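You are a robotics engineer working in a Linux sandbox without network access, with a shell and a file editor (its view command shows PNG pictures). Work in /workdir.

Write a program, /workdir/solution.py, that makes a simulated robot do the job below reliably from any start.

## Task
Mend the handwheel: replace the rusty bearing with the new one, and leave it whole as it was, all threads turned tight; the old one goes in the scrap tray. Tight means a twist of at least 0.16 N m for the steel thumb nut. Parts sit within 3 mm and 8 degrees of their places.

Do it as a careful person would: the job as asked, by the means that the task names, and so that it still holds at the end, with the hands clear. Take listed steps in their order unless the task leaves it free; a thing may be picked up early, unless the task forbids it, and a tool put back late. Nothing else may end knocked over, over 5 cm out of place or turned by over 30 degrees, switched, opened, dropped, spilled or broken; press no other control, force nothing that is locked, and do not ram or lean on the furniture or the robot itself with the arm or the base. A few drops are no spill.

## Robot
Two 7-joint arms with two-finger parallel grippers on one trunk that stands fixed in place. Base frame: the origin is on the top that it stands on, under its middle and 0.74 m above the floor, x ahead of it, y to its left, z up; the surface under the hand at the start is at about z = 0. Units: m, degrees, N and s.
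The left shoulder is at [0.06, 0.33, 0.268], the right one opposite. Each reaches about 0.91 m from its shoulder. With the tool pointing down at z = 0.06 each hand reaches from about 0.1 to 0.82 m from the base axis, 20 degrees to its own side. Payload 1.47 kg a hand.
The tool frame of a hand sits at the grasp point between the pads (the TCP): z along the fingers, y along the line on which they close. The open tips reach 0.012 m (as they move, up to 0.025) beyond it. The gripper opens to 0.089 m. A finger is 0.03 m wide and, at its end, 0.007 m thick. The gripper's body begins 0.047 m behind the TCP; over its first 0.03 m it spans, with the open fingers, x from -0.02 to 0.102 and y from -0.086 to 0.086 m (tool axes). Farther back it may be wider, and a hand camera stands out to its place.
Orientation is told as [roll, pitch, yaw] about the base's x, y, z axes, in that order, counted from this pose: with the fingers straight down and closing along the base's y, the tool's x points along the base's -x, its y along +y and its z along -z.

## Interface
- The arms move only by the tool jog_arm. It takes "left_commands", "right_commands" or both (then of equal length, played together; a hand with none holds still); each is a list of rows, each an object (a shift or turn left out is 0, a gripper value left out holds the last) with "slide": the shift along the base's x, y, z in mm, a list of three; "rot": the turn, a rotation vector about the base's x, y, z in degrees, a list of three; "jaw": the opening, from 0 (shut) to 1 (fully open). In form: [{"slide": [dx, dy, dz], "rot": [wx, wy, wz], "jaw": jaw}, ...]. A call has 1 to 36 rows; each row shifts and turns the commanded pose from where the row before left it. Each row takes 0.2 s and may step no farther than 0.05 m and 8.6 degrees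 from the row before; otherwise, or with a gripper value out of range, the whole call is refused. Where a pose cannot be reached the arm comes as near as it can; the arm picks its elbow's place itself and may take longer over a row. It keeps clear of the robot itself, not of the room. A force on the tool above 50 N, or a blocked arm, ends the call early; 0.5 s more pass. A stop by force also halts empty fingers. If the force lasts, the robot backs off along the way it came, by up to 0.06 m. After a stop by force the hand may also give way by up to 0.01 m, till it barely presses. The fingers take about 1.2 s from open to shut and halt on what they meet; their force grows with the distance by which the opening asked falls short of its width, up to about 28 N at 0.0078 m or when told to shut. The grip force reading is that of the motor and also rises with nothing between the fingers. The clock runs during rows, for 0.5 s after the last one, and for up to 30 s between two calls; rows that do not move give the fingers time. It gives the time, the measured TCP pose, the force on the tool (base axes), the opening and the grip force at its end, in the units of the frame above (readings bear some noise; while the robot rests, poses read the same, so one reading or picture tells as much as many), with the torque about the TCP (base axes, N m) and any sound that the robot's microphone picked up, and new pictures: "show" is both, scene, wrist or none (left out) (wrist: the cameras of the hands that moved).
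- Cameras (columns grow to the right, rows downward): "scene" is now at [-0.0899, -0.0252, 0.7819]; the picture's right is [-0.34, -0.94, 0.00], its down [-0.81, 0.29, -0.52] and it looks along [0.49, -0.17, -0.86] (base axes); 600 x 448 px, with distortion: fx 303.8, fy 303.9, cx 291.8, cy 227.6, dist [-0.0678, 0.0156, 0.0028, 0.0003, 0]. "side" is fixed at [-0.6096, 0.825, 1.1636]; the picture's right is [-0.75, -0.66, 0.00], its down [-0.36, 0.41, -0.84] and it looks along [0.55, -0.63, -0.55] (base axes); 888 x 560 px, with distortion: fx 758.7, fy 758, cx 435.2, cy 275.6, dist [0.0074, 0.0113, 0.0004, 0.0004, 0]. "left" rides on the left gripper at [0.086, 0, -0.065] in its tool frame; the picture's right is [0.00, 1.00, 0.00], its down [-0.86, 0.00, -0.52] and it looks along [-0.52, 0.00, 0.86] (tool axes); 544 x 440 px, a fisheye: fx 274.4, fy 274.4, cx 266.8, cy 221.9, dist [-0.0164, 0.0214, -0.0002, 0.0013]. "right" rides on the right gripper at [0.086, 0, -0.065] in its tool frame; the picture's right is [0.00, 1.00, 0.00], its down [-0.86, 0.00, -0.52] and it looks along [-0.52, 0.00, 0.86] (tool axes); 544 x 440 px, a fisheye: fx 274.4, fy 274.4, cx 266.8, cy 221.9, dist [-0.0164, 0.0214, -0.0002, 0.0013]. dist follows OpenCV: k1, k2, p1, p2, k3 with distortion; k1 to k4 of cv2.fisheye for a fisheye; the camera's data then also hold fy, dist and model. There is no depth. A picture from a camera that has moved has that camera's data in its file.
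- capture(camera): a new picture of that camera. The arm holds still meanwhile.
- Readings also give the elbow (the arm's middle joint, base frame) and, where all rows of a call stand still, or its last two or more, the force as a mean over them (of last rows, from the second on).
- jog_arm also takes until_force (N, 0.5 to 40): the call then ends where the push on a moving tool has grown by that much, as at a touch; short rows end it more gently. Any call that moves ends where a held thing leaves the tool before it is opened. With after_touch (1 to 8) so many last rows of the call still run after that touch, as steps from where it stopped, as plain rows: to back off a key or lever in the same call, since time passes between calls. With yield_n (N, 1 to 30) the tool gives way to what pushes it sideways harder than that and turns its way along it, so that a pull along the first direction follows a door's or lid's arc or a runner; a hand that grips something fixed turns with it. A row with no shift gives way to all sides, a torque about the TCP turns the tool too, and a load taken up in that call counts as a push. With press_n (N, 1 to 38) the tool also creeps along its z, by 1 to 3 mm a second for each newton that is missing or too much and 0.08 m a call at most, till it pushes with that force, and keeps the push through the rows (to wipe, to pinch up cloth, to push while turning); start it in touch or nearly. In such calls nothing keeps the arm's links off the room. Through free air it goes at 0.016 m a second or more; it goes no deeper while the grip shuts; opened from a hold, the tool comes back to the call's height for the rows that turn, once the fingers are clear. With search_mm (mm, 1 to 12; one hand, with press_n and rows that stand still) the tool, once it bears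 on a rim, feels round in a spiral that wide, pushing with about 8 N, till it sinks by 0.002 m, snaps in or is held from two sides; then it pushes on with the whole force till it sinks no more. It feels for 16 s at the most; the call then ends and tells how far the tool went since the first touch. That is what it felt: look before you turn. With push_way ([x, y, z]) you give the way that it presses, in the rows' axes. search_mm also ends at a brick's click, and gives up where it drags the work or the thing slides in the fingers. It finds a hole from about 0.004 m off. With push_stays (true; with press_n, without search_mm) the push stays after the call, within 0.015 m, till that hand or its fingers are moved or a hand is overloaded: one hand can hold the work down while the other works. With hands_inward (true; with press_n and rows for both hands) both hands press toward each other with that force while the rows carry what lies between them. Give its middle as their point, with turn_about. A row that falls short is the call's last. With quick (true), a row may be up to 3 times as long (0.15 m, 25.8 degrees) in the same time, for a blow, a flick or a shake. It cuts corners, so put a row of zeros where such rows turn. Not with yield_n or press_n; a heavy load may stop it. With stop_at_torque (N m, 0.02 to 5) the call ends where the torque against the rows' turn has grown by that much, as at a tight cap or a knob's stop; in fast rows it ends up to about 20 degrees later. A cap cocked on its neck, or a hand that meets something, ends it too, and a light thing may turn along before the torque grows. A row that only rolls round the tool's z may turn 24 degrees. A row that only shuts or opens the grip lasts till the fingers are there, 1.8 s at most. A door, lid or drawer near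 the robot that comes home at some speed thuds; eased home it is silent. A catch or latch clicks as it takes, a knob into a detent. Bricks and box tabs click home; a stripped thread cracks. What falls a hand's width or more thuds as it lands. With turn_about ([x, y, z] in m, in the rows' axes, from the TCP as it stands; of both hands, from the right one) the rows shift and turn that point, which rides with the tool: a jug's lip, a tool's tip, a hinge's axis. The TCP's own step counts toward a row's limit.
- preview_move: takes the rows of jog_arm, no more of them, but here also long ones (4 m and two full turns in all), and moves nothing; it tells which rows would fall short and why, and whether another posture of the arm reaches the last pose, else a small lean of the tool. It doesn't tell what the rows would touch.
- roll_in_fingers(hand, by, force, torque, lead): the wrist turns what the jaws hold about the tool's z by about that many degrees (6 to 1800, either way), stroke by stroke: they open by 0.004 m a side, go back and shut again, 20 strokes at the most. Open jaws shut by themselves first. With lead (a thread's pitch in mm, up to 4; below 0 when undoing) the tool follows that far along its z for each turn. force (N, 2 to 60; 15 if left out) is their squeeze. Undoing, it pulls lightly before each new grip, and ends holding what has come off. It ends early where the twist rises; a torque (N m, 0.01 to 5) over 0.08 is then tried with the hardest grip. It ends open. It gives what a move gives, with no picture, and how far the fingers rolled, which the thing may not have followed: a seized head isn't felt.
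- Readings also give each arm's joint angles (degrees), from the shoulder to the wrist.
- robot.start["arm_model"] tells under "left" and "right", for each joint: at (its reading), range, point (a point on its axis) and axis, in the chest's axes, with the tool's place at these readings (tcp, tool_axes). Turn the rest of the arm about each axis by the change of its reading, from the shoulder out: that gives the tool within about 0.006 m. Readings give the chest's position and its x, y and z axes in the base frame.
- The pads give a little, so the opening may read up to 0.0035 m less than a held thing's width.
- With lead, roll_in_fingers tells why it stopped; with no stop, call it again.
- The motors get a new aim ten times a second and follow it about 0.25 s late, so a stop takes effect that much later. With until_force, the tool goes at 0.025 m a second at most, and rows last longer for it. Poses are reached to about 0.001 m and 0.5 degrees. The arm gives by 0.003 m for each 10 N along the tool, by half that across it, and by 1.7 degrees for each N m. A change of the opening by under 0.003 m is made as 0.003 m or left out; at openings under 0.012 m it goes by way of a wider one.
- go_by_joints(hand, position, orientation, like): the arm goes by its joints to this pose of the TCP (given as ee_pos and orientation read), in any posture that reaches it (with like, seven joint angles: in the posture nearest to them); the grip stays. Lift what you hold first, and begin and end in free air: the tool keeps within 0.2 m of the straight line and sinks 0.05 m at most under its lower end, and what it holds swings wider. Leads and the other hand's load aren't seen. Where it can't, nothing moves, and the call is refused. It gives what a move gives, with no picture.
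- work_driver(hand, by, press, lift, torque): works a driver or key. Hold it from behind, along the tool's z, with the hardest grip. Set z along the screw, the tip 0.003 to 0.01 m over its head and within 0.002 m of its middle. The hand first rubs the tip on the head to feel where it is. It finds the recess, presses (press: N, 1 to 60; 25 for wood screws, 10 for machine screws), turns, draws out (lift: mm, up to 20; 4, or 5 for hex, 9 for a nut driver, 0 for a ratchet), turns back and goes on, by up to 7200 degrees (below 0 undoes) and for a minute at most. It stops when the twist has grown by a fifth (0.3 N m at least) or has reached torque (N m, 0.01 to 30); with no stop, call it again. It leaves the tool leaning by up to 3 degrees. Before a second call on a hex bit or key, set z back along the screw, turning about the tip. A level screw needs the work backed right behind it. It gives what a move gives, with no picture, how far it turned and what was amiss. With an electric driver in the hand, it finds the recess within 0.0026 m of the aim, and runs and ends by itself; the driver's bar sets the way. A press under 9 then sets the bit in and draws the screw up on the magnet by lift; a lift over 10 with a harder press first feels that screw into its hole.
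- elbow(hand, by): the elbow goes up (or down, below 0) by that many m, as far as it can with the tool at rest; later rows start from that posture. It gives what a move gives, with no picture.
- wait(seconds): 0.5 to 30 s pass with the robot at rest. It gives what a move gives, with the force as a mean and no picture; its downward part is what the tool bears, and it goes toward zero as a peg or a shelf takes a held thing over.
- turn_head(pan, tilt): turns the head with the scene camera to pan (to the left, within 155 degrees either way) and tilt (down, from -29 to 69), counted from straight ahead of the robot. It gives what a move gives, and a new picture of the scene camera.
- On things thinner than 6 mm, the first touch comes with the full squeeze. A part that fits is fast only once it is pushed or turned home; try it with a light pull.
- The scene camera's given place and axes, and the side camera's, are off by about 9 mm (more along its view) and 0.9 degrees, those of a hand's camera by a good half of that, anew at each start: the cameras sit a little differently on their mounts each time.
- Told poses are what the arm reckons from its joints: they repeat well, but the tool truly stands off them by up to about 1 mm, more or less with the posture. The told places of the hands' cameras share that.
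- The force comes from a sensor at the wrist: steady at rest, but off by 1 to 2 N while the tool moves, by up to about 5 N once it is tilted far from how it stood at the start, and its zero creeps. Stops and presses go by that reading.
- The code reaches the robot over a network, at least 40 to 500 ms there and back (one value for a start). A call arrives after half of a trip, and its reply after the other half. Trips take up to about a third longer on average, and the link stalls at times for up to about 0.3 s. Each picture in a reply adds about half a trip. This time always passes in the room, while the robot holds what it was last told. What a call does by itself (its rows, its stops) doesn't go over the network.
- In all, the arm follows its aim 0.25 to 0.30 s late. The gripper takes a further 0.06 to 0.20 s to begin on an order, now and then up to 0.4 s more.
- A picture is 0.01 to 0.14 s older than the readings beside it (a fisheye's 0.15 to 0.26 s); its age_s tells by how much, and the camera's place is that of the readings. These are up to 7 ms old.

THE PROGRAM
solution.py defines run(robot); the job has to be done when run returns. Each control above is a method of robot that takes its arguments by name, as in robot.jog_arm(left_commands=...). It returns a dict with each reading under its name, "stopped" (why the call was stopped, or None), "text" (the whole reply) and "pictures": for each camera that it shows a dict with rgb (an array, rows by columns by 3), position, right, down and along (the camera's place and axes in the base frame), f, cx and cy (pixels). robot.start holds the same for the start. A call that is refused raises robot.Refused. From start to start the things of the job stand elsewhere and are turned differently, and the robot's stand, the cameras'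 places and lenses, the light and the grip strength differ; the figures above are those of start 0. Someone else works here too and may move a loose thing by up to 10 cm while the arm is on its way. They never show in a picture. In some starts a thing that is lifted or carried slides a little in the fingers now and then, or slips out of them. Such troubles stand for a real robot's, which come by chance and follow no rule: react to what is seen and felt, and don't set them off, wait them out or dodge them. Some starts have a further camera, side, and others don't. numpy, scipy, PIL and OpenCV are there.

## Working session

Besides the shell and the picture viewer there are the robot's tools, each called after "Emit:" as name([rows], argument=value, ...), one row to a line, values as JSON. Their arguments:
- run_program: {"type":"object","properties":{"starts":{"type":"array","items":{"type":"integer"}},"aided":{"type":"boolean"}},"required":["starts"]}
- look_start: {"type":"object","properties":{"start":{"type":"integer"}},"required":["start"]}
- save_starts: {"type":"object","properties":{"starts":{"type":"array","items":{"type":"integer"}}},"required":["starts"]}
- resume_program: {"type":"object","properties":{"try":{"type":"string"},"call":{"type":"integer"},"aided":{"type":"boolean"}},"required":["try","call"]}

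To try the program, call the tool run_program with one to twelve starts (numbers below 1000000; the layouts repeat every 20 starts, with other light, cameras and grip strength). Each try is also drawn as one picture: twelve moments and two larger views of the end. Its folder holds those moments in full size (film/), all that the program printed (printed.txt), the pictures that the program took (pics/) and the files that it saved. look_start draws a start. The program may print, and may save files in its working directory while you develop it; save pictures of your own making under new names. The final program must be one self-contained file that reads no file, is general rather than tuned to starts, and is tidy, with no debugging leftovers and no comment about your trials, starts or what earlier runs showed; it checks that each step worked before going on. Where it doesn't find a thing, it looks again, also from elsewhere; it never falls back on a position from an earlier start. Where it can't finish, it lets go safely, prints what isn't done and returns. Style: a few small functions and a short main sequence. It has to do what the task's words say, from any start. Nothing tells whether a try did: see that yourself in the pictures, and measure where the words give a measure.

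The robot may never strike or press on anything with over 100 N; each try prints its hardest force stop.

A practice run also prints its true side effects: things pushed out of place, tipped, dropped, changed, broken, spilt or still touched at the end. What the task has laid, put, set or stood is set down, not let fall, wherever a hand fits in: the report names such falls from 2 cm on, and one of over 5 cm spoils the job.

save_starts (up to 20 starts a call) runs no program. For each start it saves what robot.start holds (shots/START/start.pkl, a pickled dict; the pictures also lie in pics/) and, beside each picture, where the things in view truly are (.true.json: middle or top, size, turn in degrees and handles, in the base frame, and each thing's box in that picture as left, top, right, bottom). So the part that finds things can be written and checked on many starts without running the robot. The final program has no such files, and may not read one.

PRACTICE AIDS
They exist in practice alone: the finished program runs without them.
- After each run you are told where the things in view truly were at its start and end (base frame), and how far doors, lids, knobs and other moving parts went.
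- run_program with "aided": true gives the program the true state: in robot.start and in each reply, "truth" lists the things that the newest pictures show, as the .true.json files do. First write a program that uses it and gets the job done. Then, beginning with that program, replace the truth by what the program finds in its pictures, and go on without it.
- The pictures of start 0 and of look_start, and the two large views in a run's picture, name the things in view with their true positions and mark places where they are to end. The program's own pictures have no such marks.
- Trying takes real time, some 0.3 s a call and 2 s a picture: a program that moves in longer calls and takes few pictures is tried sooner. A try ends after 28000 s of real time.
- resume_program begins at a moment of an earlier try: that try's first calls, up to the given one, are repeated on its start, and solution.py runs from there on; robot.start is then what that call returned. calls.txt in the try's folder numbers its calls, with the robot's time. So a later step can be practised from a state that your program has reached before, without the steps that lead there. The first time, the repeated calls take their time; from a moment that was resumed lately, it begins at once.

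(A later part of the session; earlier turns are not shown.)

```bash
cd /workdir; python3 -c "
import json,glob,pickle
for i in range(20):
    d={}
    for f in sorted(glob.glob(f'shots/{i}/pics/*.true.json')):
        j=json.load(open(f))
        j=j if isinstance(j,list) else j.get('things',j)
        for t in j: d[t['name']]=t
    s=pickle.load(open(f'shots/{i}/start.pkl','rb'))
    print(i,s['left_ee_pos'],s['right_ee_pos'],list(s['pictures']))
    for k,t in d.items(): print('   ',{a:b for a,b in t.items() if a!='box'})
"
```

```text
0 [0.3151, -0.057, 0.4037] [0.3921, -0.4153, 0.4127] ['scene', 'right', 'left', 'side']
    {'name': 'new bearing', 'centre': [0.209, -0.346, 0.007], 'size': [0.042, 0.042, 0.014], 'yaw': 44.0, 'tilt': 0, 'foot_top_z': [0.0, 0.014]}
    {'name': 'graduated dial', 'centre': [0.282, -0.13, 0.086], 'size': [0.058, 0.058, 0.02], 'yaw': -90.0, 'tilt': 0, 'foot_top_z': [0.076, 0.096]}
    {'name': 'red handwheel', 'centre': [0.282, -0.13, 0.13], 'size': [0.147, 0.147, 0.068], 'yaw': -90.0, 'tilt': 0, 'foot_top_z': [0.096, 0.164]}
    {'name': 'brass washer', 'centre': [0.282, -0.13, 0.125], 'size': [0.03, 0.03, 0.005], 'yaw': -90.0, 'tilt': 0, 'foot_top_z': [0.122, 0.127]}
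    {'name': 'steel thumb nut', 'centre': [0.282, -0.13, 0.136], 'size': [0.032, 0.032, 0.017], 'yaw': -90.0, 'tilt': 0, 'foot_top_z': [0.128, 0.145]}
    {'name': 'rusty bearing', 'centre': [0.282, -0.13, 0.057], 'size': [0.042, 0.042, 0.014], 'yaw': -90.0, 'tilt': 0, 'foot_top_z': [0.05, 0.064]}
    {'name': 'scrap tray', 'centre': [0.452, -0.32, 0.012], 'size': [0.11, 0.09, 0.024], 'yaw': -90.0, 'tilt': 0, 'foot_top_z': [0.0, 0.024]}
    {'name': 'handwheel leaflet', 'centre': [0.617, -0.058, 0.133], 'size': [0.42, 0.193, 0.265], 'yaw': -91.0, 'tilt': 0, 'foot_top_z': [0.0, 0.265]}
1 [0.3154, -0.057, 0.4253] [0.3769, -0.5176, 0.3633] ['scene', 'right', 'left', 'side']
    {'name': 'new bearing', 'centre': [0.222, -0.287, 0.007], 'size': [0.042, 0.042, 0.014], 'yaw': -160.0, 'tilt': 0, 'foot_top_z': [0.0, 0.014]}
    {'name': 'graduated dial', 'centre': [0.232, -0.08, 0.086], 'size': [0.058, 0.058, 0.02], 'yaw': -90.0, 'tilt': 0, 'foot_top_z': [0.076, 0.096]}
    {'name': 'red handwheel', 'centre': [0.232, -0.08, 0.13], 'size': [0.147, 0.147, 0.068], 'yaw': -90.0, 'tilt': 0, 'foot_top_z': [0.096, 0.164]}
    {'name': 'brass washer', 'centre': [0.232, -0.08, 0.125], 'size': [0.03, 0.03, 0.005], 'yaw': -90.0, 'tilt': 0, 'foot_top_z': [0.122, 0.127]}
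    {'name': 'steel thumb nut', 'centre': [0.232, -0.08, 0.136], 'size': [0.032, 0.032, 0.017], 'yaw': -90.0, 'tilt': 0, 'foot_top_z': [0.128, 0.145]}
    {'name': 'rusty bearing', 'centre': [0.232, -0.08, 0.057], 'size': [0.042, 0.042, 0.014], 'yaw': -90.0, 'tilt': 0, 'foot_top_z': [0.05, 0.064]}
    {'name': 'scrap tray', 'centre': [0.402, -0.27, 0.012], 'size': [0.11, 0.09, 0.024], 'yaw': -90.0, 'tilt': 0, 'foot_top_z': [0.0, 0.024]}
    {'name': 'handwheel leaflet', 'centre': [0.583, -0.143, 0.133], 'size': [0.42, 0.193, 0.265], 'yaw': -93.0, 'tilt': 0, 'foot_top_z': [0.0, 0.265]}
2 [0.3643, 0.1433, 0.3524] [0.3465, -0.1833, 0.3873] ['scene', 'right', 'left', 'side']
    {'name': 'new bearing', 'centre': [0.364, -0.016, 0.007], 'size': [0.042, 0.042, 0.014], 'yaw': 108.0, 'tilt': 0, 'foot_top_z': [0.0, 0.014]}
    {'name': 'graduated dial', 'centre': [0.282, 0.07, 0.086], 'size': [0.058, 0.058, 0.02], 'yaw': -90.0, 'tilt': 0, 'foot_top_z': [0.076, 0.096]}
    {'name': 'red handwheel', 'centre': [0.282, 0.07, 0.13], 'size': [0.147, 0.147, 0.068], 'yaw': -90.0, 'tilt': 0, 'foot_top_z': [0.096, 0.164]}
    {'name': 'brass washer', 'centre': [0.282, 0.07, 0.125], 'size': [0.03, 0.03, 0.005], 'yaw': -90.0, 'tilt': 0, 'foot_top_z': [0.122, 0.127]}
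    {'name': 'steel thumb nut', 'centre': [0.282, 0.07, 0.136], 'size': [0.032, 0.032, 0.017], 'yaw': -90.0, 'tilt': 0, 'foot_top_z': [0.128, 0.145]}
    {'name': 'rusty bearing', 'centre': [0.282, 0.07, 0.057], 'size': [0.042, 0.042, 0.014], 'yaw': -90.0, 'tilt': 0, 'foot_top_z': [0.05, 0.064]}
    {'name': 'scrap tray', 'centre': [0.452, -0.12, 0.012], 'size': [0.11, 0.09, 0.024], 'yaw': -90.0, 'tilt': 0, 'foot_top_z': [0.0, 0.024]}
    {'name': 'handwheel leaflet', 'centre': [0.548, 0.182, 0.133], 'size': [0.42, 0.193, 0.265], 'yaw': -89.0, 'tilt': 0, 'foot_top_z': [0.0, 0.265]}
3 [0.3301, 0.211, 0.4026] [0.3815, -0.088, 0.3823] ['scene', 'right', 'left', 'side']
    {'name': 'new bearing', 'centre': [0.267, 0.02, 0.007], 'size': [0.042, 0.042, 0.014], 'yaw': -111.0, 'tilt': 0, 'foot_top_z': [0.0, 0.014]}
    {'name': 'graduated dial', 'centre': [0.232, 0.12, 0.086], 'size': [0.058, 0.058, 0.02], 'yaw': -90.0, 'tilt': 0, 'foot_top_z': [0.076, 0.096]}
    {'name': 'red handwheel', 'centre': [0.232, 0.12, 0.13], 'size': [0.147, 0.147, 0.068], 'yaw': -90.0, 'tilt': 0, 'foot_top_z': [0.096, 0.164]}
    {'name': 'brass washer', 'centre': [0.232, 0.12, 0.125], 'size': [0.03, 0.03, 0.005], 'yaw': -90.0, 'tilt': 0, 'foot_top_z': [0.122, 0.127]}
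    {'name': 'steel thumb nut', 'centre': [0.232, 0.12, 0.136], 'size': [0.032, 0.032, 0.017], 'yaw': -90.0, 'tilt': 0, 'foot_top_z': [0.128, 0.145]}
    {'name': 'rusty bearing', 'centre': [0.232, 0.12, 0.057], 'size': [0.042, 0.042, 0.014], 'yaw': -90.0, 'tilt': 0, 'foot_top_z': [0.05, 0.064]}
    {'name': 'scrap tray', 'centre': [0.171, -0.125, 0.012], 'size': [0.11, 0.09, 0.024], 'yaw': 178.0, 'tilt': 0, 'foot_top_z': [0.0, 0.024]}
    {'name': 'handwheel leaflet', 'centre': [0.473, 0.061, 0.133], 'size': [0.42, 0.193, 0.265], 'yaw': -95.0, 'tilt': 0, 'foot_top_z': [0.0, 0.265]}
4 [0.3404, 0.194, 0.4099] [0.3785, -0.1013, 0.3211] ['scene', 'right', 'left', 'side']
    {'name': 'new bearing', 'centre': [0.092, -0.037, 0.007], 'size': [0.042, 0.042, 0.014], 'yaw': -113.0, 'tilt': 0, 'foot_top_z': [0.0, 0.014]}
    {'name': 'graduated dial', 'centre': [0.232, 0.12, 0.086], 'size': [0.058, 0.058, 0.02], 'yaw': -90.0, 'tilt': 0, 'foot_top_z': [0.076, 0.096]}
    {'name': 'red handwheel', 'centre': [0.232, 0.12, 0.13], 'size': [0.147, 0.147, 0.068], 'yaw': -90.0, 'tilt': 0, 'foot_top_z': [0.096, 0.164]}
    {'name': 'brass washer', 'centre': [0.232, 0.12, 0.125], 'size': [0.03, 0.03, 0.005], 'yaw': -90.0, 'tilt': 0, 'foot_top_z': [0.122, 0.127]}
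    {'name': 'steel thumb nut', 'centre': [0.232, 0.12, 0.136], 'size': [0.032, 0.032, 0.017], 'yaw': -90.0, 'tilt': 0, 'foot_top_z': [0.128, 0.145]}
    {'name': 'rusty bearing', 'centre': [0.232, 0.12, 0.057], 'size': [0.042, 0.042, 0.014], 'yaw': -90.0, 'tilt': 0, 'foot_top_z': [0.05, 0.064]}
    {'name': 'scrap tray', 'centre': [0.257, -0.097, 0.012], 'size': [0.11, 0.09, 0.024], 'yaw': -146.0, 'tilt': 0, 'foot_top_z': [0.0, 0.024]}
    {'name': 'handwheel leaflet', 'centre': [0.482, 0.126, 0.133], 'size': [0.42, 0.193, 0.265], 'yaw': -85.0, 'tilt': 0, 'foot_top_z': [0.0, 0.265]}
5 [0.4628, 0.0066, 0.3785] [0.3183, -0.2283, 0.4135] ['scene', 'right', 'left', 'side']
    {'name': 'new bearing', 'centre': [0.297, -0.096, 0.007], 'size': [0.042, 0.042, 0.014], 'yaw': 38.0, 'tilt': 0, 'foot_top_z': [0.0, 0.014]}
    {'name': 'graduated dial', 'centre': [0.232, -0.03, 0.086], 'size': [0.058, 0.058, 0.02], 'yaw': -90.0, 'tilt': 0, 'foot_top_z': [0.076, 0.096]}
    {'name': 'red handwheel', 'centre': [0.232, -0.03, 0.13], 'size': [0.147, 0.147, 0.068], 'yaw': -90.0, 'tilt': 0, 'foot_top_z': [0.096, 0.164]}
    {'name': 'brass washer', 'centre': [0.232, -0.03, 0.125], 'size': [0.03, 0.03, 0.005], 'yaw': -90.0, 'tilt': 0, 'foot_top_z': [0.122, 0.127]}
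    {'name': 'steel thumb nut', 'centre': [0.232, -0.03, 0.136], 'size': [0.032, 0.032, 0.017], 'yaw': -90.0, 'tilt': 0, 'foot_top_z': [0.128, 0.145]}
    {'name': 'scrap tray', 'centre': [0.402, -0.22, 0.012], 'size': [0.11, 0.09, 0.024], 'yaw': -90.0, 'tilt': 0, 'foot_top_z': [0.0, 0.024]}
    {'name': 'handwheel leaflet', 'centre': [0.573, -0.137, 0.133], 'size': [0.42, 0.193, 0.265], 'yaw': -91.0, 'tilt': 0, 'foot_top_z': [0.0, 0.265]}
6 [0.3496, 0.1762, 0.3511] [0.3564, -0.1624, 0.3753] ['scene', 'right', 'left', 'side']
    {'name': 'new bearing', 'centre': [0.238, -0.01, 0.007], 'size': [0.042, 0.042, 0.014], 'yaw': -114.0, 'tilt': 0, 'foot_top_z': [0.0, 0.014]}
    {'name': 'black collar', 'centre': [0.282, 0.07, 0.07], 'size': [0.03, 0.03, 0.012], 'yaw': -90.0, 'tilt': 0, 'foot_top_z': [0.064, 0.076]}
    {'name': 'graduated dial', 'centre': [0.282, 0.07, 0.086], 'size': [0.058, 0.058, 0.02], 'yaw': -90.0, 'tilt': 0, 'foot_top_z': [0.076, 0.096]}
    {'name': 'red handwheel', 'centre': [0.282, 0.07, 0.13], 'size': [0.147, 0.147, 0.068], 'yaw': -90.0, 'tilt': 0, 'foot_top_z': [0.096, 0.164]}
    {'name': 'brass washer', 'centre': [0.282, 0.07, 0.125], 'size': [0.03, 0.03, 0.005], 'yaw': -90.0, 'tilt': 0, 'foot_top_z': [0.122, 0.127]}
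    {'name': 'steel thumb nut', 'centre': [0.282, 0.07, 0.136], 'size': [0.032, 0.032, 0.017], 'yaw': -90.0, 'tilt': 0, 'foot_top_z': [0.128, 0.145]}
    {'name': 'rusty bearing', 'centre': [0.282, 0.07, 0.057], 'size': [0.042, 0.042, 0.014], 'yaw': -90.0, 'tilt': 0, 'foot_top_z': [0.05, 0.064]}
    {'name': 'scrap tray', 'centre': [0.452, -0.12, 0.012], 'size': [0.11, 0.09, 0.024], 'yaw': -90.0, 'tilt': 0, 'foot_top_z': [0.0, 0.024]}
    {'name': 'handwheel leaflet', 'centre': [0.623, 0.062, 0.133], 'size': [0.42, 0.193, 0.265], 'yaw': -88.0, 'tilt': 0, 'foot_top_z': [0.0, 0.265]}
    {'name': 'short spacer', 'centre': [0.332, 0.445, 0.012], 'size': [0.025, 0.025, 0.023], 'yaw': -90.0, 'tilt': 0, 'foot_top_z': [0.0, 0.023]}
7 [0.3574, 0.1594, 0.3645] [0.3742, -0.1135, 0.353] ['scene', 'right', 'left', 'side']
    {'name': 'new bearing', 'centre': [0.218, -0.161, 0.007], 'size': [0.042, 0.042, 0.014], 'yaw': -73.0, 'tilt': 0, 'foot_top_z': [0.0, 0.014]}
    {'name': 'graduated dial', 'centre': [0.232, 0.12, 0.086], 'size': [0.058, 0.058, 0.02], 'yaw': -90.0, 'tilt': 0, 'foot_top_z': [0.076, 0.096]}
    {'name': 'red handwheel', 'centre': [0.232, 0.12, 0.13], 'size': [0.147, 0.147, 0.068], 'yaw': -90.0, 'tilt': 0, 'foot_top_z': [0.096, 0.164]}
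    {'name': 'brass washer', 'centre': [0.232, 0.12, 0.125], 'size': [0.03, 0.03, 0.005], 'yaw': -90.0, 'tilt': 0, 'foot_top_z': [0.122, 0.127]}
    {'name': 'steel thumb nut', 'centre': [0.232, 0.12, 0.136], 'size': [0.032, 0.032, 0.017], 'yaw': -90.0, 'tilt': 0, 'foot_top_z': [0.128, 0.145]}
    {'name': 'rusty bearing', 'centre': [0.232, 0.12, 0.057], 'size': [0.042, 0.042, 0.014], 'yaw': -90.0, 'tilt': 0, 'foot_top_z': [0.05, 0.064]}
    {'name': 'scrap tray', 'centre': [0.402, -0.07, 0.012], 'size': [0.11, 0.09, 0.024], 'yaw': -90.0, 'tilt': 0, 'foot_top_z': [0.0, 0.024]}
    {'name': 'handwheel leaflet', 'centre': [0.524, 0.23, 0.133], 'size': [0.42, 0.193, 0.265], 'yaw': -102.0, 'tilt': 0, 'foot_top_z': [0.0, 0.265]}
8 [0.3677, 0.1364, 0.3346] [0.3539, -0.1682, 0.3969] ['scene', 'right', 'left', 'side']
    {'name': 'new bearing', 'centre': [0.357, -0.009, 0.007], 'size': [0.042, 0.042, 0.014], 'yaw': 178.0, 'tilt': 0, 'foot_top_z': [0.0, 0.014]}
    {'name': 'graduated dial', 'centre': [0.282, 0.07, 0.086], 'size': [0.058, 0.058, 0.02], 'yaw': -90.0, 'tilt': 0, 'foot_top_z': [0.076, 0.096]}
    {'name': 'red handwheel', 'centre': [0.282, 0.07, 0.13], 'size': [0.147, 0.147, 0.068], 'yaw': -90.0, 'tilt': 0, 'foot_top_z': [0.096, 0.164]}
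    {'name': 'brass washer', 'centre': [0.282, 0.07, 0.125], 'size': [0.03, 0.03, 0.005], 'yaw': -90.0, 'tilt': 0, 'foot_top_z': [0.122, 0.127]}
    {'name': 'steel thumb nut', 'centre': [0.282, 0.07, 0.136], 'size': [0.032, 0.032, 0.017], 'yaw': -90.0, 'tilt': 0, 'foot_top_z': [0.128, 0.145]}
    {'name': 'rusty bearing', 'centre': [0.282, 0.07, 0.057], 'size': [0.042, 0.042, 0.014], 'yaw': -90.0, 'tilt': 0, 'foot_top_z': [0.05, 0.064]}
    {'name': 'scrap tray', 'centre': [0.452, -0.12, 0.012], 'size': [0.11, 0.09, 0.024], 'yaw': -90.0, 'tilt': 0, 'foot_top_z': [0.0, 0.024]}
    {'name': 'handwheel leaflet', 'centre': [0.538, 0.188, 0.133], 'size': [0.42, 0.193, 0.265], 'yaw': -90.0, 'tilt': 0, 'foot_top_z': [0.0, 0.265]}
    {'name': 'short spacer', 'centre': [0.332, 0.445, 0.012], 'size': [0.025, 0.025, 0.023], 'yaw': -90.0, 'tilt': 0, 'foot_top_z': [0.0, 0.023]}
9 [0.3583, 0.1576, 0.3968] [0.3704, -0.1285, 0.3585] ['scene', 'right', 'left', 'side']
    {'name': 'new bearing', 'centre': [0.227, -0.042, 0.007], 'size': [0.042, 0.042, 0.014], 'yaw': 33.0, 'tilt': 0, 'foot_top_z': [0.0, 0.014]}
    {'name': 'graduated dial', 'centre': [0.282, 0.07, 0.086], 'size': [0.058, 0.058, 0.02], 'yaw': -90.0, 'tilt': 0, 'foot_top_z': [0.076, 0.096]}
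    {'name': 'red handwheel', 'centre': [0.282, 0.07, 0.13], 'size': [0.147, 0.147, 0.068], 'yaw': -90.0, 'tilt': 0, 'foot_top_z': [0.096, 0.164]}
    {'name': 'brass washer', 'centre': [0.282, 0.07, 0.125], 'size': [0.03, 0.03, 0.005], 'yaw': -90.0, 'tilt': 0, 'foot_top_z': [0.122, 0.127]}
    {'name': 'steel thumb nut', 'centre': [0.282, 0.07, 0.136], 'size': [0.032, 0.032, 0.017], 'yaw': -90.0, 'tilt': 0, 'foot_top_z': [0.128, 0.145]}
    {'name': 'rusty bearing', 'centre': [0.282, 0.07, 0.057], 'size': [0.042, 0.042, 0.014], 'yaw': -90.0, 'tilt': 0, 'foot_top_z': [0.05, 0.064]}
    {'name': 'scrap tray', 'centre': [0.353, -0.079, 0.012], 'size': [0.11, 0.09, 0.024], 'yaw': 62.0, 'tilt': 0, 'foot_top_z': [0.0, 0.024]}
    {'name': 'handwheel leaflet', 'centre': [0.567, -0.003, 0.133], 'size': [0.42, 0.193, 0.265], 'yaw': -87.0, 'tilt': 0, 'foot_top_z': [0.0, 0.265]}
10 [0.3593, 0.1554, 0.4104] [0.3692, -0.1292, 0.3874] ['scene', 'right', 'left', 'side']
    {'name': 'new bearing', 'centre': [0.372, 0.028, 0.007], 'size': [0.042, 0.042, 0.014], 'yaw': -74.0, 'tilt': 0, 'foot_top_z': [0.0, 0.014]}
    {'name': 'graduated dial', 'centre': [0.282, 0.07, 0.086], 'size': [0.058, 0.058, 0.02], 'yaw': -90.0, 'tilt': 0, 'foot_top_z': [0.076, 0.096]}
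    {'name': 'red handwheel', 'centre': [0.282, 0.07, 0.13], 'size': [0.147, 0.147, 0.068], 'yaw': -90.0, 'tilt': 0, 'foot_top_z': [0.096, 0.164]}
    {'name': 'brass washer', 'centre': [0.282, 0.07, 0.125], 'size': [0.03, 0.03, 0.005], 'yaw': -90.0, 'tilt': 0, 'foot_top_z': [0.122, 0.127]}
    {'name': 'steel thumb nut', 'centre': [0.282, 0.07, 0.136], 'size': [0.032, 0.032, 0.017], 'yaw': -90.0, 'tilt': 0, 'foot_top_z': [0.128, 0.145]}
    {'name': 'rusty bearing', 'centre': [0.282, 0.07, 0.057], 'size': [0.042, 0.042, 0.014], 'yaw': -90.0, 'tilt': 0, 'foot_top_z': [0.05, 0.064]}
    {'name': 'scrap tray', 'centre': [0.452, -0.12, 0.012], 'size': [0.11, 0.09, 0.024], 'yaw': -90.0, 'tilt': 0, 'foot_top_z': [0.0, 0.024]}
    {'name': 'handwheel leaflet', 'centre': [0.639, 0.143, 0.133], 'size': [0.42, 0.193, 0.265], 'yaw': -89.0, 'tilt': 0, 'foot_top_z': [0.0, 0.265]}
11 [0.3608, 0.1534, 0.3894] [0.3598, -0.1552, 0.4245] ['scene', 'right', 'left', 'side']
    {'name': 'new bearing', 'centre': [0.282, 0.021, 0.007], 'size': [0.042, 0.042, 0.014], 'yaw': 25.0, 'tilt': 0, 'foot_top_z': [0.0, 0.014]}
    {'name': 'black collar', 'centre': [0.182, 0.07, 0.07], 'size': [0.03, 0.03, 0.012], 'yaw': -90.0, 'tilt': 0, 'foot_top_z': [0.064, 0.076]}
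    {'name': 'graduated dial', 'centre': [0.182, 0.07, 0.086], 'size': [0.058, 0.058, 0.02], 'yaw': -90.0, 'tilt': 0, 'foot_top_z': [0.076, 0.096]}
    {'name': 'red handwheel', 'centre': [0.182, 0.07, 0.13], 'size': [0.147, 0.147, 0.068], 'yaw': -90.0, 'tilt': 0, 'foot_top_z': [0.096, 0.164]}
    {'name': 'brass washer', 'centre': [0.182, 0.07, 0.125], 'size': [0.03, 0.03, 0.005], 'yaw': -90.0, 'tilt': 0, 'foot_top_z': [0.122, 0.127]}
    {'name': 'steel thumb nut', 'centre': [0.182, 0.07, 0.136], 'size': [0.032, 0.032, 0.017], 'yaw': -90.0, 'tilt': 0, 'foot_top_z': [0.128, 0.145]}
    {'name': 'rusty bearing', 'centre': [0.182, 0.07, 0.057], 'size': [0.042, 0.042, 0.014], 'yaw': -90.0, 'tilt': 0, 'foot_top_z': [0.05, 0.064]}
    {'name': 'scrap tray', 'centre': [0.251, -0.101, 0.012], 'size': [0.11, 0.09, 0.024], 'yaw': 104.0, 'tilt': 0, 'foot_top_z': [0.0, 0.024]}
    {'name': 'handwheel leaflet', 'centre': [0.471, 0.053, 0.133], 'size': [0.42, 0.193, 0.265], 'yaw': -76.0, 'tilt': 0, 'foot_top_z': [0.0, 0.265]}
12 [0.4625, -0.0208, 0.3218] [0.2817, -0.2724, 0.4156] ['scene', 'right', 'left', 'side']
    {'name': 'new bearing', 'centre': [0.037, -0.175, 0.007], 'size': [0.042, 0.042, 0.014], 'yaw': -126.0, 'tilt': 0, 'foot_top_z': [0.0, 0.014]}
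    {'name': 'graduated dial', 'centre': [0.132, 0.02, 0.086], 'size': [0.058, 0.058, 0.02], 'yaw': -90.0, 'tilt': 0, 'foot_top_z': [0.076, 0.096]}
    {'name': 'red handwheel', 'centre': [0.132, 0.02, 0.13], 'size': [0.147, 0.147, 0.068], 'yaw': -90.0, 'tilt': 0, 'foot_top_z': [0.096, 0.164]}
    {'name': 'brass washer', 'centre': [0.132, 0.02, 0.125], 'size': [0.03, 0.03, 0.005], 'yaw': -90.0, 'tilt': 0, 'foot_top_z': [0.122, 0.127]}
    {'name': 'steel thumb nut', 'centre': [0.132, 0.02, 0.136], 'size': [0.032, 0.032, 0.017], 'yaw': -90.0, 'tilt': 0, 'foot_top_z': [0.128, 0.145]}
    {'name': 'rusty bearing', 'centre': [0.132, 0.02, 0.057], 'size': [0.042, 0.042, 0.014], 'yaw': -90.0, 'tilt': 0, 'foot_top_z': [0.05, 0.064]}
    {'name': 'scrap tray', 'centre': [0.302, -0.17, 0.012], 'size': [0.11, 0.09, 0.024], 'yaw': -90.0, 'tilt': 0, 'foot_top_z': [0.0, 0.024]}
    {'name': 'handwheel leaflet', 'centre': [0.474, 0.006, 0.133], 'size': [0.42, 0.193, 0.265], 'yaw': -87.0, 'tilt': 0, 'foot_top_z': [0.0, 0.265]}
13 [0.3847, 0.0735, 0.375] [0.3733, -0.2736, 0.3406] ['scene', 'right', 'left', 'side']
    {'name': 'new bearing', 'centre': [0.386, -0.128, 0.007], 'size': [0.042, 0.042, 0.014], 'yaw': -171.0, 'tilt': 0, 'foot_top_z': [0.0, 0.014]}
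    {'name': 'graduated dial', 'centre': [0.282, -0.03, 0.086], 'size': [0.058, 0.058, 0.02], 'yaw': -90.0, 'tilt': 0, 'foot_top_z': [0.076, 0.096]}
    {'name': 'red handwheel', 'centre': [0.282, -0.03, 0.13], 'size': [0.147, 0.147, 0.068], 'yaw': -90.0, 'tilt': 0, 'foot_top_z': [0.096, 0.164]}
    {'name': 'brass washer', 'centre': [0.282, -0.03, 0.125], 'size': [0.03, 0.03, 0.005], 'yaw': -90.0, 'tilt': 0, 'foot_top_z': [0.122, 0.127]}
    {'name': 'steel thumb nut', 'centre': [0.282, -0.03, 0.136], 'size': [0.032, 0.032, 0.017], 'yaw': -90.0, 'tilt': 0, 'foot_top_z': [0.128, 0.145]}
    {'name': 'rusty bearing', 'centre': [0.282, -0.03, 0.057], 'size': [0.042, 0.042, 0.014], 'yaw': -90.0, 'tilt': 0, 'foot_top_z': [0.05, 0.064]}
    {'name': 'scrap tray', 'centre': [0.231, -0.184, 0.012], 'size': [0.11, 0.09, 0.024], 'yaw': -95.0, 'tilt': 0, 'foot_top_z': [0.0, 0.024]}
    {'name': 'handwheel leaflet', 'centre': [0.589, 0.053, 0.133], 'size': [0.42, 0.193, 0.265], 'yaw': -85.0, 'tilt': 0, 'foot_top_z': [0.0, 0.265]}
14 [0.4629, -0.0059, 0.3674] [0.3874, -0.4547, 0.3372] ['scene', 'right', 'left', 'side']
    {'name': 'new bearing', 'centre': [0.129, -0.178, 0.007], 'size': [0.042, 0.042, 0.014], 'yaw': -120.0, 'tilt': 0, 'foot_top_z': [0.0, 0.014]}
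    {'name': 'graduated dial', 'centre': [0.132, 0.02, 0.086], 'size': [0.058, 0.058, 0.02], 'yaw': -90.0, 'tilt': 0, 'foot_top_z': [0.076, 0.096]}
    {'name': 'red handwheel', 'centre': [0.132, 0.02, 0.13], 'size': [0.147, 0.147, 0.068], 'yaw': -90.0, 'tilt': 0, 'foot_top_z': [0.096, 0.164]}
    {'name': 'brass washer', 'centre': [0.132, 0.02, 0.125], 'size': [0.03, 0.03, 0.005], 'yaw': -90.0, 'tilt': 0, 'foot_top_z': [0.122, 0.127]}
    {'name': 'steel thumb nut', 'centre': [0.132, 0.02, 0.136], 'size': [0.032, 0.032, 0.017], 'yaw': -90.0, 'tilt': 0, 'foot_top_z': [0.128, 0.145]}
    {'name': 'rusty bearing', 'centre': [0.132, 0.02, 0.057], 'size': [0.042, 0.042, 0.014], 'yaw': -90.0, 'tilt': 0, 'foot_top_z': [0.05, 0.064]}
    {'name': 'scrap tray', 'centre': [0.302, -0.17, 0.012], 'size': [0.11, 0.09, 0.024], 'yaw': -90.0, 'tilt': 0, 'foot_top_z': [0.0, 0.024]}
    {'name': 'handwheel leaflet', 'centre': [0.48, -0.01, 0.133], 'size': [0.42, 0.193, 0.265], 'yaw': -94.0, 'tilt': 0, 'foot_top_z': [0.0, 0.265]}
15 [0.3381, 0.1976, 0.3653] [0.3761, -0.1098, 0.3779] ['scene', 'right', 'left', 'side']
    {'name': 'new bearing', 'centre': [0.339, 0.042, 0.007], 'size': [0.042, 0.042, 0.014], 'yaw': 160.0, 'tilt': 0, 'foot_top_z': [0.0, 0.014]}
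    {'name': 'graduated dial', 'centre': [0.232, 0.12, 0.086], 'size': [0.058, 0.058, 0.02], 'yaw': -90.0, 'tilt': 0, 'foot_top_z': [0.076, 0.096]}
    {'name': 'red handwheel', 'centre': [0.232, 0.12, 0.13], 'size': [0.147, 0.147, 0.068], 'yaw': -90.0, 'tilt': 0, 'foot_top_z': [0.096, 0.164]}
    {'name': 'brass washer', 'centre': [0.232, 0.12, 0.125], 'size': [0.03, 0.03, 0.005], 'yaw': -90.0, 'tilt': 0, 'foot_top_z': [0.122, 0.127]}
    {'name': 'steel thumb nut', 'centre': [0.232, 0.12, 0.136], 'size': [0.032, 0.032, 0.017], 'yaw': -90.0, 'tilt': 0, 'foot_top_z': [0.128, 0.145]}
    {'name': 'rusty bearing', 'centre': [0.232, 0.12, 0.057], 'size': [0.042, 0.042, 0.014], 'yaw': -90.0, 'tilt': 0, 'foot_top_z': [0.05, 0.064]}
    {'name': 'scrap tray', 'centre': [0.22, -0.091, 0.012], 'size': [0.11, 0.09, 0.024], 'yaw': 156.0, 'tilt': 0, 'foot_top_z': [0.0, 0.024]}
    {'name': 'handwheel leaflet', 'centre': [0.538, 0.019, 0.133], 'size': [0.42, 0.193, 0.265], 'yaw': -79.0, 'tilt': 0, 'foot_top_z': [0.0, 0.265]}
16 [0.3703, 0.1277, 0.3464] [0.3374, -0.1995, 0.3415] ['scene', 'right', 'left', 'side']
    {'name': 'new bearing', 'centre': [0.228, -0.106, 0.007], 'size': [0.042, 0.042, 0.014], 'yaw': 142.0, 'tilt': 0, 'foot_top_z': [0.0, 0.014]}
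    {'name': 'graduated dial', 'centre': [0.282, 0.07, 0.086], 'size': [0.058, 0.058, 0.02], 'yaw': -90.0, 'tilt': 0, 'foot_top_z': [0.076, 0.096]}
    {'name': 'red handwheel', 'centre': [0.282, 0.07, 0.13], 'size': [0.147, 0.147, 0.068], 'yaw': -90.0, 'tilt': 0, 'foot_top_z': [0.096, 0.164]}
    {'name': 'brass washer', 'centre': [0.282, 0.07, 0.125], 'size': [0.03, 0.03, 0.005], 'yaw': -90.0, 'tilt': 0, 'foot_top_z': [0.122, 0.127]}
    {'name': 'steel thumb nut', 'centre': [0.282, 0.07, 0.136], 'size': [0.032, 0.032, 0.017], 'yaw': -90.0, 'tilt': 0, 'foot_top_z': [0.128, 0.145]}
    {'name': 'scrap tray', 'centre': [0.452, -0.12, 0.012], 'size': [0.11, 0.09, 0.024], 'yaw': -90.0, 'tilt': 0, 'foot_top_z': [0.0, 0.024]}
    {'name': 'handwheel leaflet', 'centre': [0.595, 0.181, 0.133], 'size': [0.42, 0.193, 0.265], 'yaw': -82.0, 'tilt': 0, 'foot_top_z': [0.0, 0.265]}
17 [0.3659, 0.1398, 0.3731] [0.3681, -0.1332, 0.4227] ['scene', 'right', 'left', 'side']
    {'name': 'new bearing', 'centre': [0.338, -0.041, 0.007], 'size': [0.042, 0.042, 0.014], 'yaw': 91.0, 'tilt': 0, 'foot_top_z': [0.0, 0.014]}
    {'name': 'graduated dial', 'centre': [0.282, 0.07, 0.086], 'size': [0.058, 0.058, 0.02], 'yaw': -90.0, 'tilt': 0, 'foot_top_z': [0.076, 0.096]}
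    {'name': 'red handwheel', 'centre': [0.282, 0.07, 0.13], 'size': [0.147, 0.147, 0.068], 'yaw': -90.0, 'tilt': 0, 'foot_top_z': [0.096, 0.164]}
    {'name': 'brass washer', 'centre': [0.282, 0.07, 0.125], 'size': [0.03, 0.03, 0.005], 'yaw': -90.0, 'tilt': 0, 'foot_top_z': [0.122, 0.127]}
    {'name': 'steel thumb nut', 'centre': [0.282, 0.07, 0.136], 'size': [0.032, 0.032, 0.017], 'yaw': -90.0, 'tilt': 0, 'foot_top_z': [0.128, 0.145]}
    {'name': 'rusty bearing', 'centre': [0.282, 0.07, 0.057], 'size': [0.042, 0.042, 0.014], 'yaw': -90.0, 'tilt': 0, 'foot_top_z': [0.05, 0.064]}
    {'name': 'scrap tray', 'centre': [0.452, -0.12, 0.012], 'size': [0.11, 0.09, 0.024], 'yaw': -90.0, 'tilt': 0, 'foot_top_z': [0.0, 0.024]}
    {'name': 'handwheel leaflet', 'centre': [0.586, 0.186, 0.133], 'size': [0.42, 0.193, 0.265], 'yaw': -104.0, 'tilt': 0, 'foot_top_z': [0.0, 0.265]}
18 [0.3886, -0.0456, 0.2999] [0.3954, -0.513, 0.4065] ['scene', 'right', 'left', 'side']
    {'name': 'new bearing', 'centre': [0.324, -0.06, 0.007], 'size': [0.042, 0.042, 0.014], 'yaw': 106.0, 'tilt': 0, 'foot_top_z': [0.0, 0.014]}
    {'name': 'graduated dial', 'centre': [0.232, -0.13, 0.086], 'size': [0.058, 0.058, 0.02], 'yaw': -90.0, 'tilt': 0, 'foot_top_z': [0.076, 0.096]}
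    {'name': 'red handwheel', 'centre': [0.232, -0.13, 0.13], 'size': [0.147, 0.147, 0.068], 'yaw': -90.0, 'tilt': 0, 'foot_top_z': [0.096, 0.164]}
    {'name': 'brass washer', 'centre': [0.232, -0.13, 0.125], 'size': [0.03, 0.03, 0.005], 'yaw': -90.0, 'tilt': 0, 'foot_top_z': [0.122, 0.127]}
    {'name': 'steel thumb nut', 'centre': [0.232, -0.13, 0.136], 'size': [0.032, 0.032, 0.017], 'yaw': -90.0, 'tilt': 0, 'foot_top_z': [0.128, 0.145]}
    {'name': 'rusty bearing', 'centre': [0.232, -0.13, 0.057], 'size': [0.042, 0.042, 0.014], 'yaw': -90.0, 'tilt': 0, 'foot_top_z': [0.05, 0.064]}
    {'name': 'scrap tray', 'centre': [0.31, -0.261, 0.012], 'size': [0.11, 0.09, 0.024], 'yaw': 102.0, 'tilt': 0, 'foot_top_z': [0.0, 0.024]}
    {'name': 'handwheel leaflet', 'centre': [0.533, -0.059, 0.133], 'size': [0.42, 0.193, 0.265], 'yaw': -88.0, 'tilt': 0, 'foot_top_z': [0.0, 0.265]}
    {'name': 'short spacer', 'centre': [0.282, 0.245, 0.012], 'size': [0.025, 0.025, 0.023], 'yaw': -90.0, 'tilt': 0, 'foot_top_z': [0.0, 0.023]}
19 [0.361, 0.1519, 0.427] [0.3724, -0.1213, 0.3449] ['scene', 'right', 'left', 'side']
    {'name': 'new bearing', 'centre': [0.283, -0.035, 0.007], 'size': [0.042, 0.042, 0.014], 'yaw': 108.0, 'tilt': 0, 'foot_top_z': [0.0, 0.014]}
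    {'name': 'black collar', 'centre': [0.282, 0.07, 0.07], 'size': [0.03, 0.03, 0.012], 'yaw': -90.0, 'tilt': 0, 'foot_top_z': [0.064, 0.076]}
    {'name': 'graduated dial', 'centre': [0.282, 0.07, 0.086], 'size': [0.058, 0.058, 0.02], 'yaw': -90.0, 'tilt': 0, 'foot_top_z': [0.076, 0.096]}
    {'name': 'red handwheel', 'centre': [0.282, 0.07, 0.13], 'size': [0.147, 0.147, 0.068], 'yaw': -90.0, 'tilt': 0, 'foot_top_z': [0.096, 0.164]}
    {'name': 'brass washer', 'centre': [0.282, 0.07, 0.125], 'size': [0.03, 0.03, 0.005], 'yaw': -90.0, 'tilt': 0, 'foot_top_z': [0.122, 0.127]}
    {'name': 'steel thumb nut', 'centre': [0.282, 0.07, 0.136], 'size': [0.032, 0.032, 0.017], 'yaw': -90.0, 'tilt': 0, 'foot_top_z': [0.128, 0.145]}
    {'name': 'rusty bearing', 'centre': [0.282, 0.07, 0.057], 'size': [0.042, 0.042, 0.014], 'yaw': -90.0, 'tilt': 0, 'foot_top_z': [0.05, 0.064]}
    {'name': 'scrap tray', 'centre': [0.452, -0.12, 0.012], 'size': [0.11, 0.09, 0.024], 'yaw': -90.0, 'tilt': 0, 'foot_top_z': [0.0, 0.024]}
    {'name': 'handwheel leaflet', 'centre': [0.515, 0.183, 0.133], 'size': [0.42, 0.193, 0.265], 'yaw': -100.0, 'tilt': 0, 'foot_top_z': [0.0, 0.265]}
```

```bash
cd /workdir; mkdir -p v; python3 -c "
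import pickle,cv2,numpy as np
for cam,sc in (('scene',1),('left',1),('right',1),('side',0.66)):
  for half in (0,1):
    ims=[]
    for i in range(half*10,half*10+10):
        s=pickle.load(open(f'shots/{i}/start.pkl','rb'))
        im=s['pictures'][cam]['rgb'][:,:,::-1].copy()
        im=cv2.resize(im,None,fx=sc,fy=sc,interpolation=cv2.INTER_AREA)
        cv2.putText(im,str(i),(5,25),0,1,(0,255,255),2)
        ims.append(im)
    ims+= [ims[0]*0]*2
    cv2.imwrite(f'v/{cam}{half}.png',np.vstack([np.hstack(ims[r*3:r*3+3]) for r in range(4)]))
"
```

```text
(no output)
```

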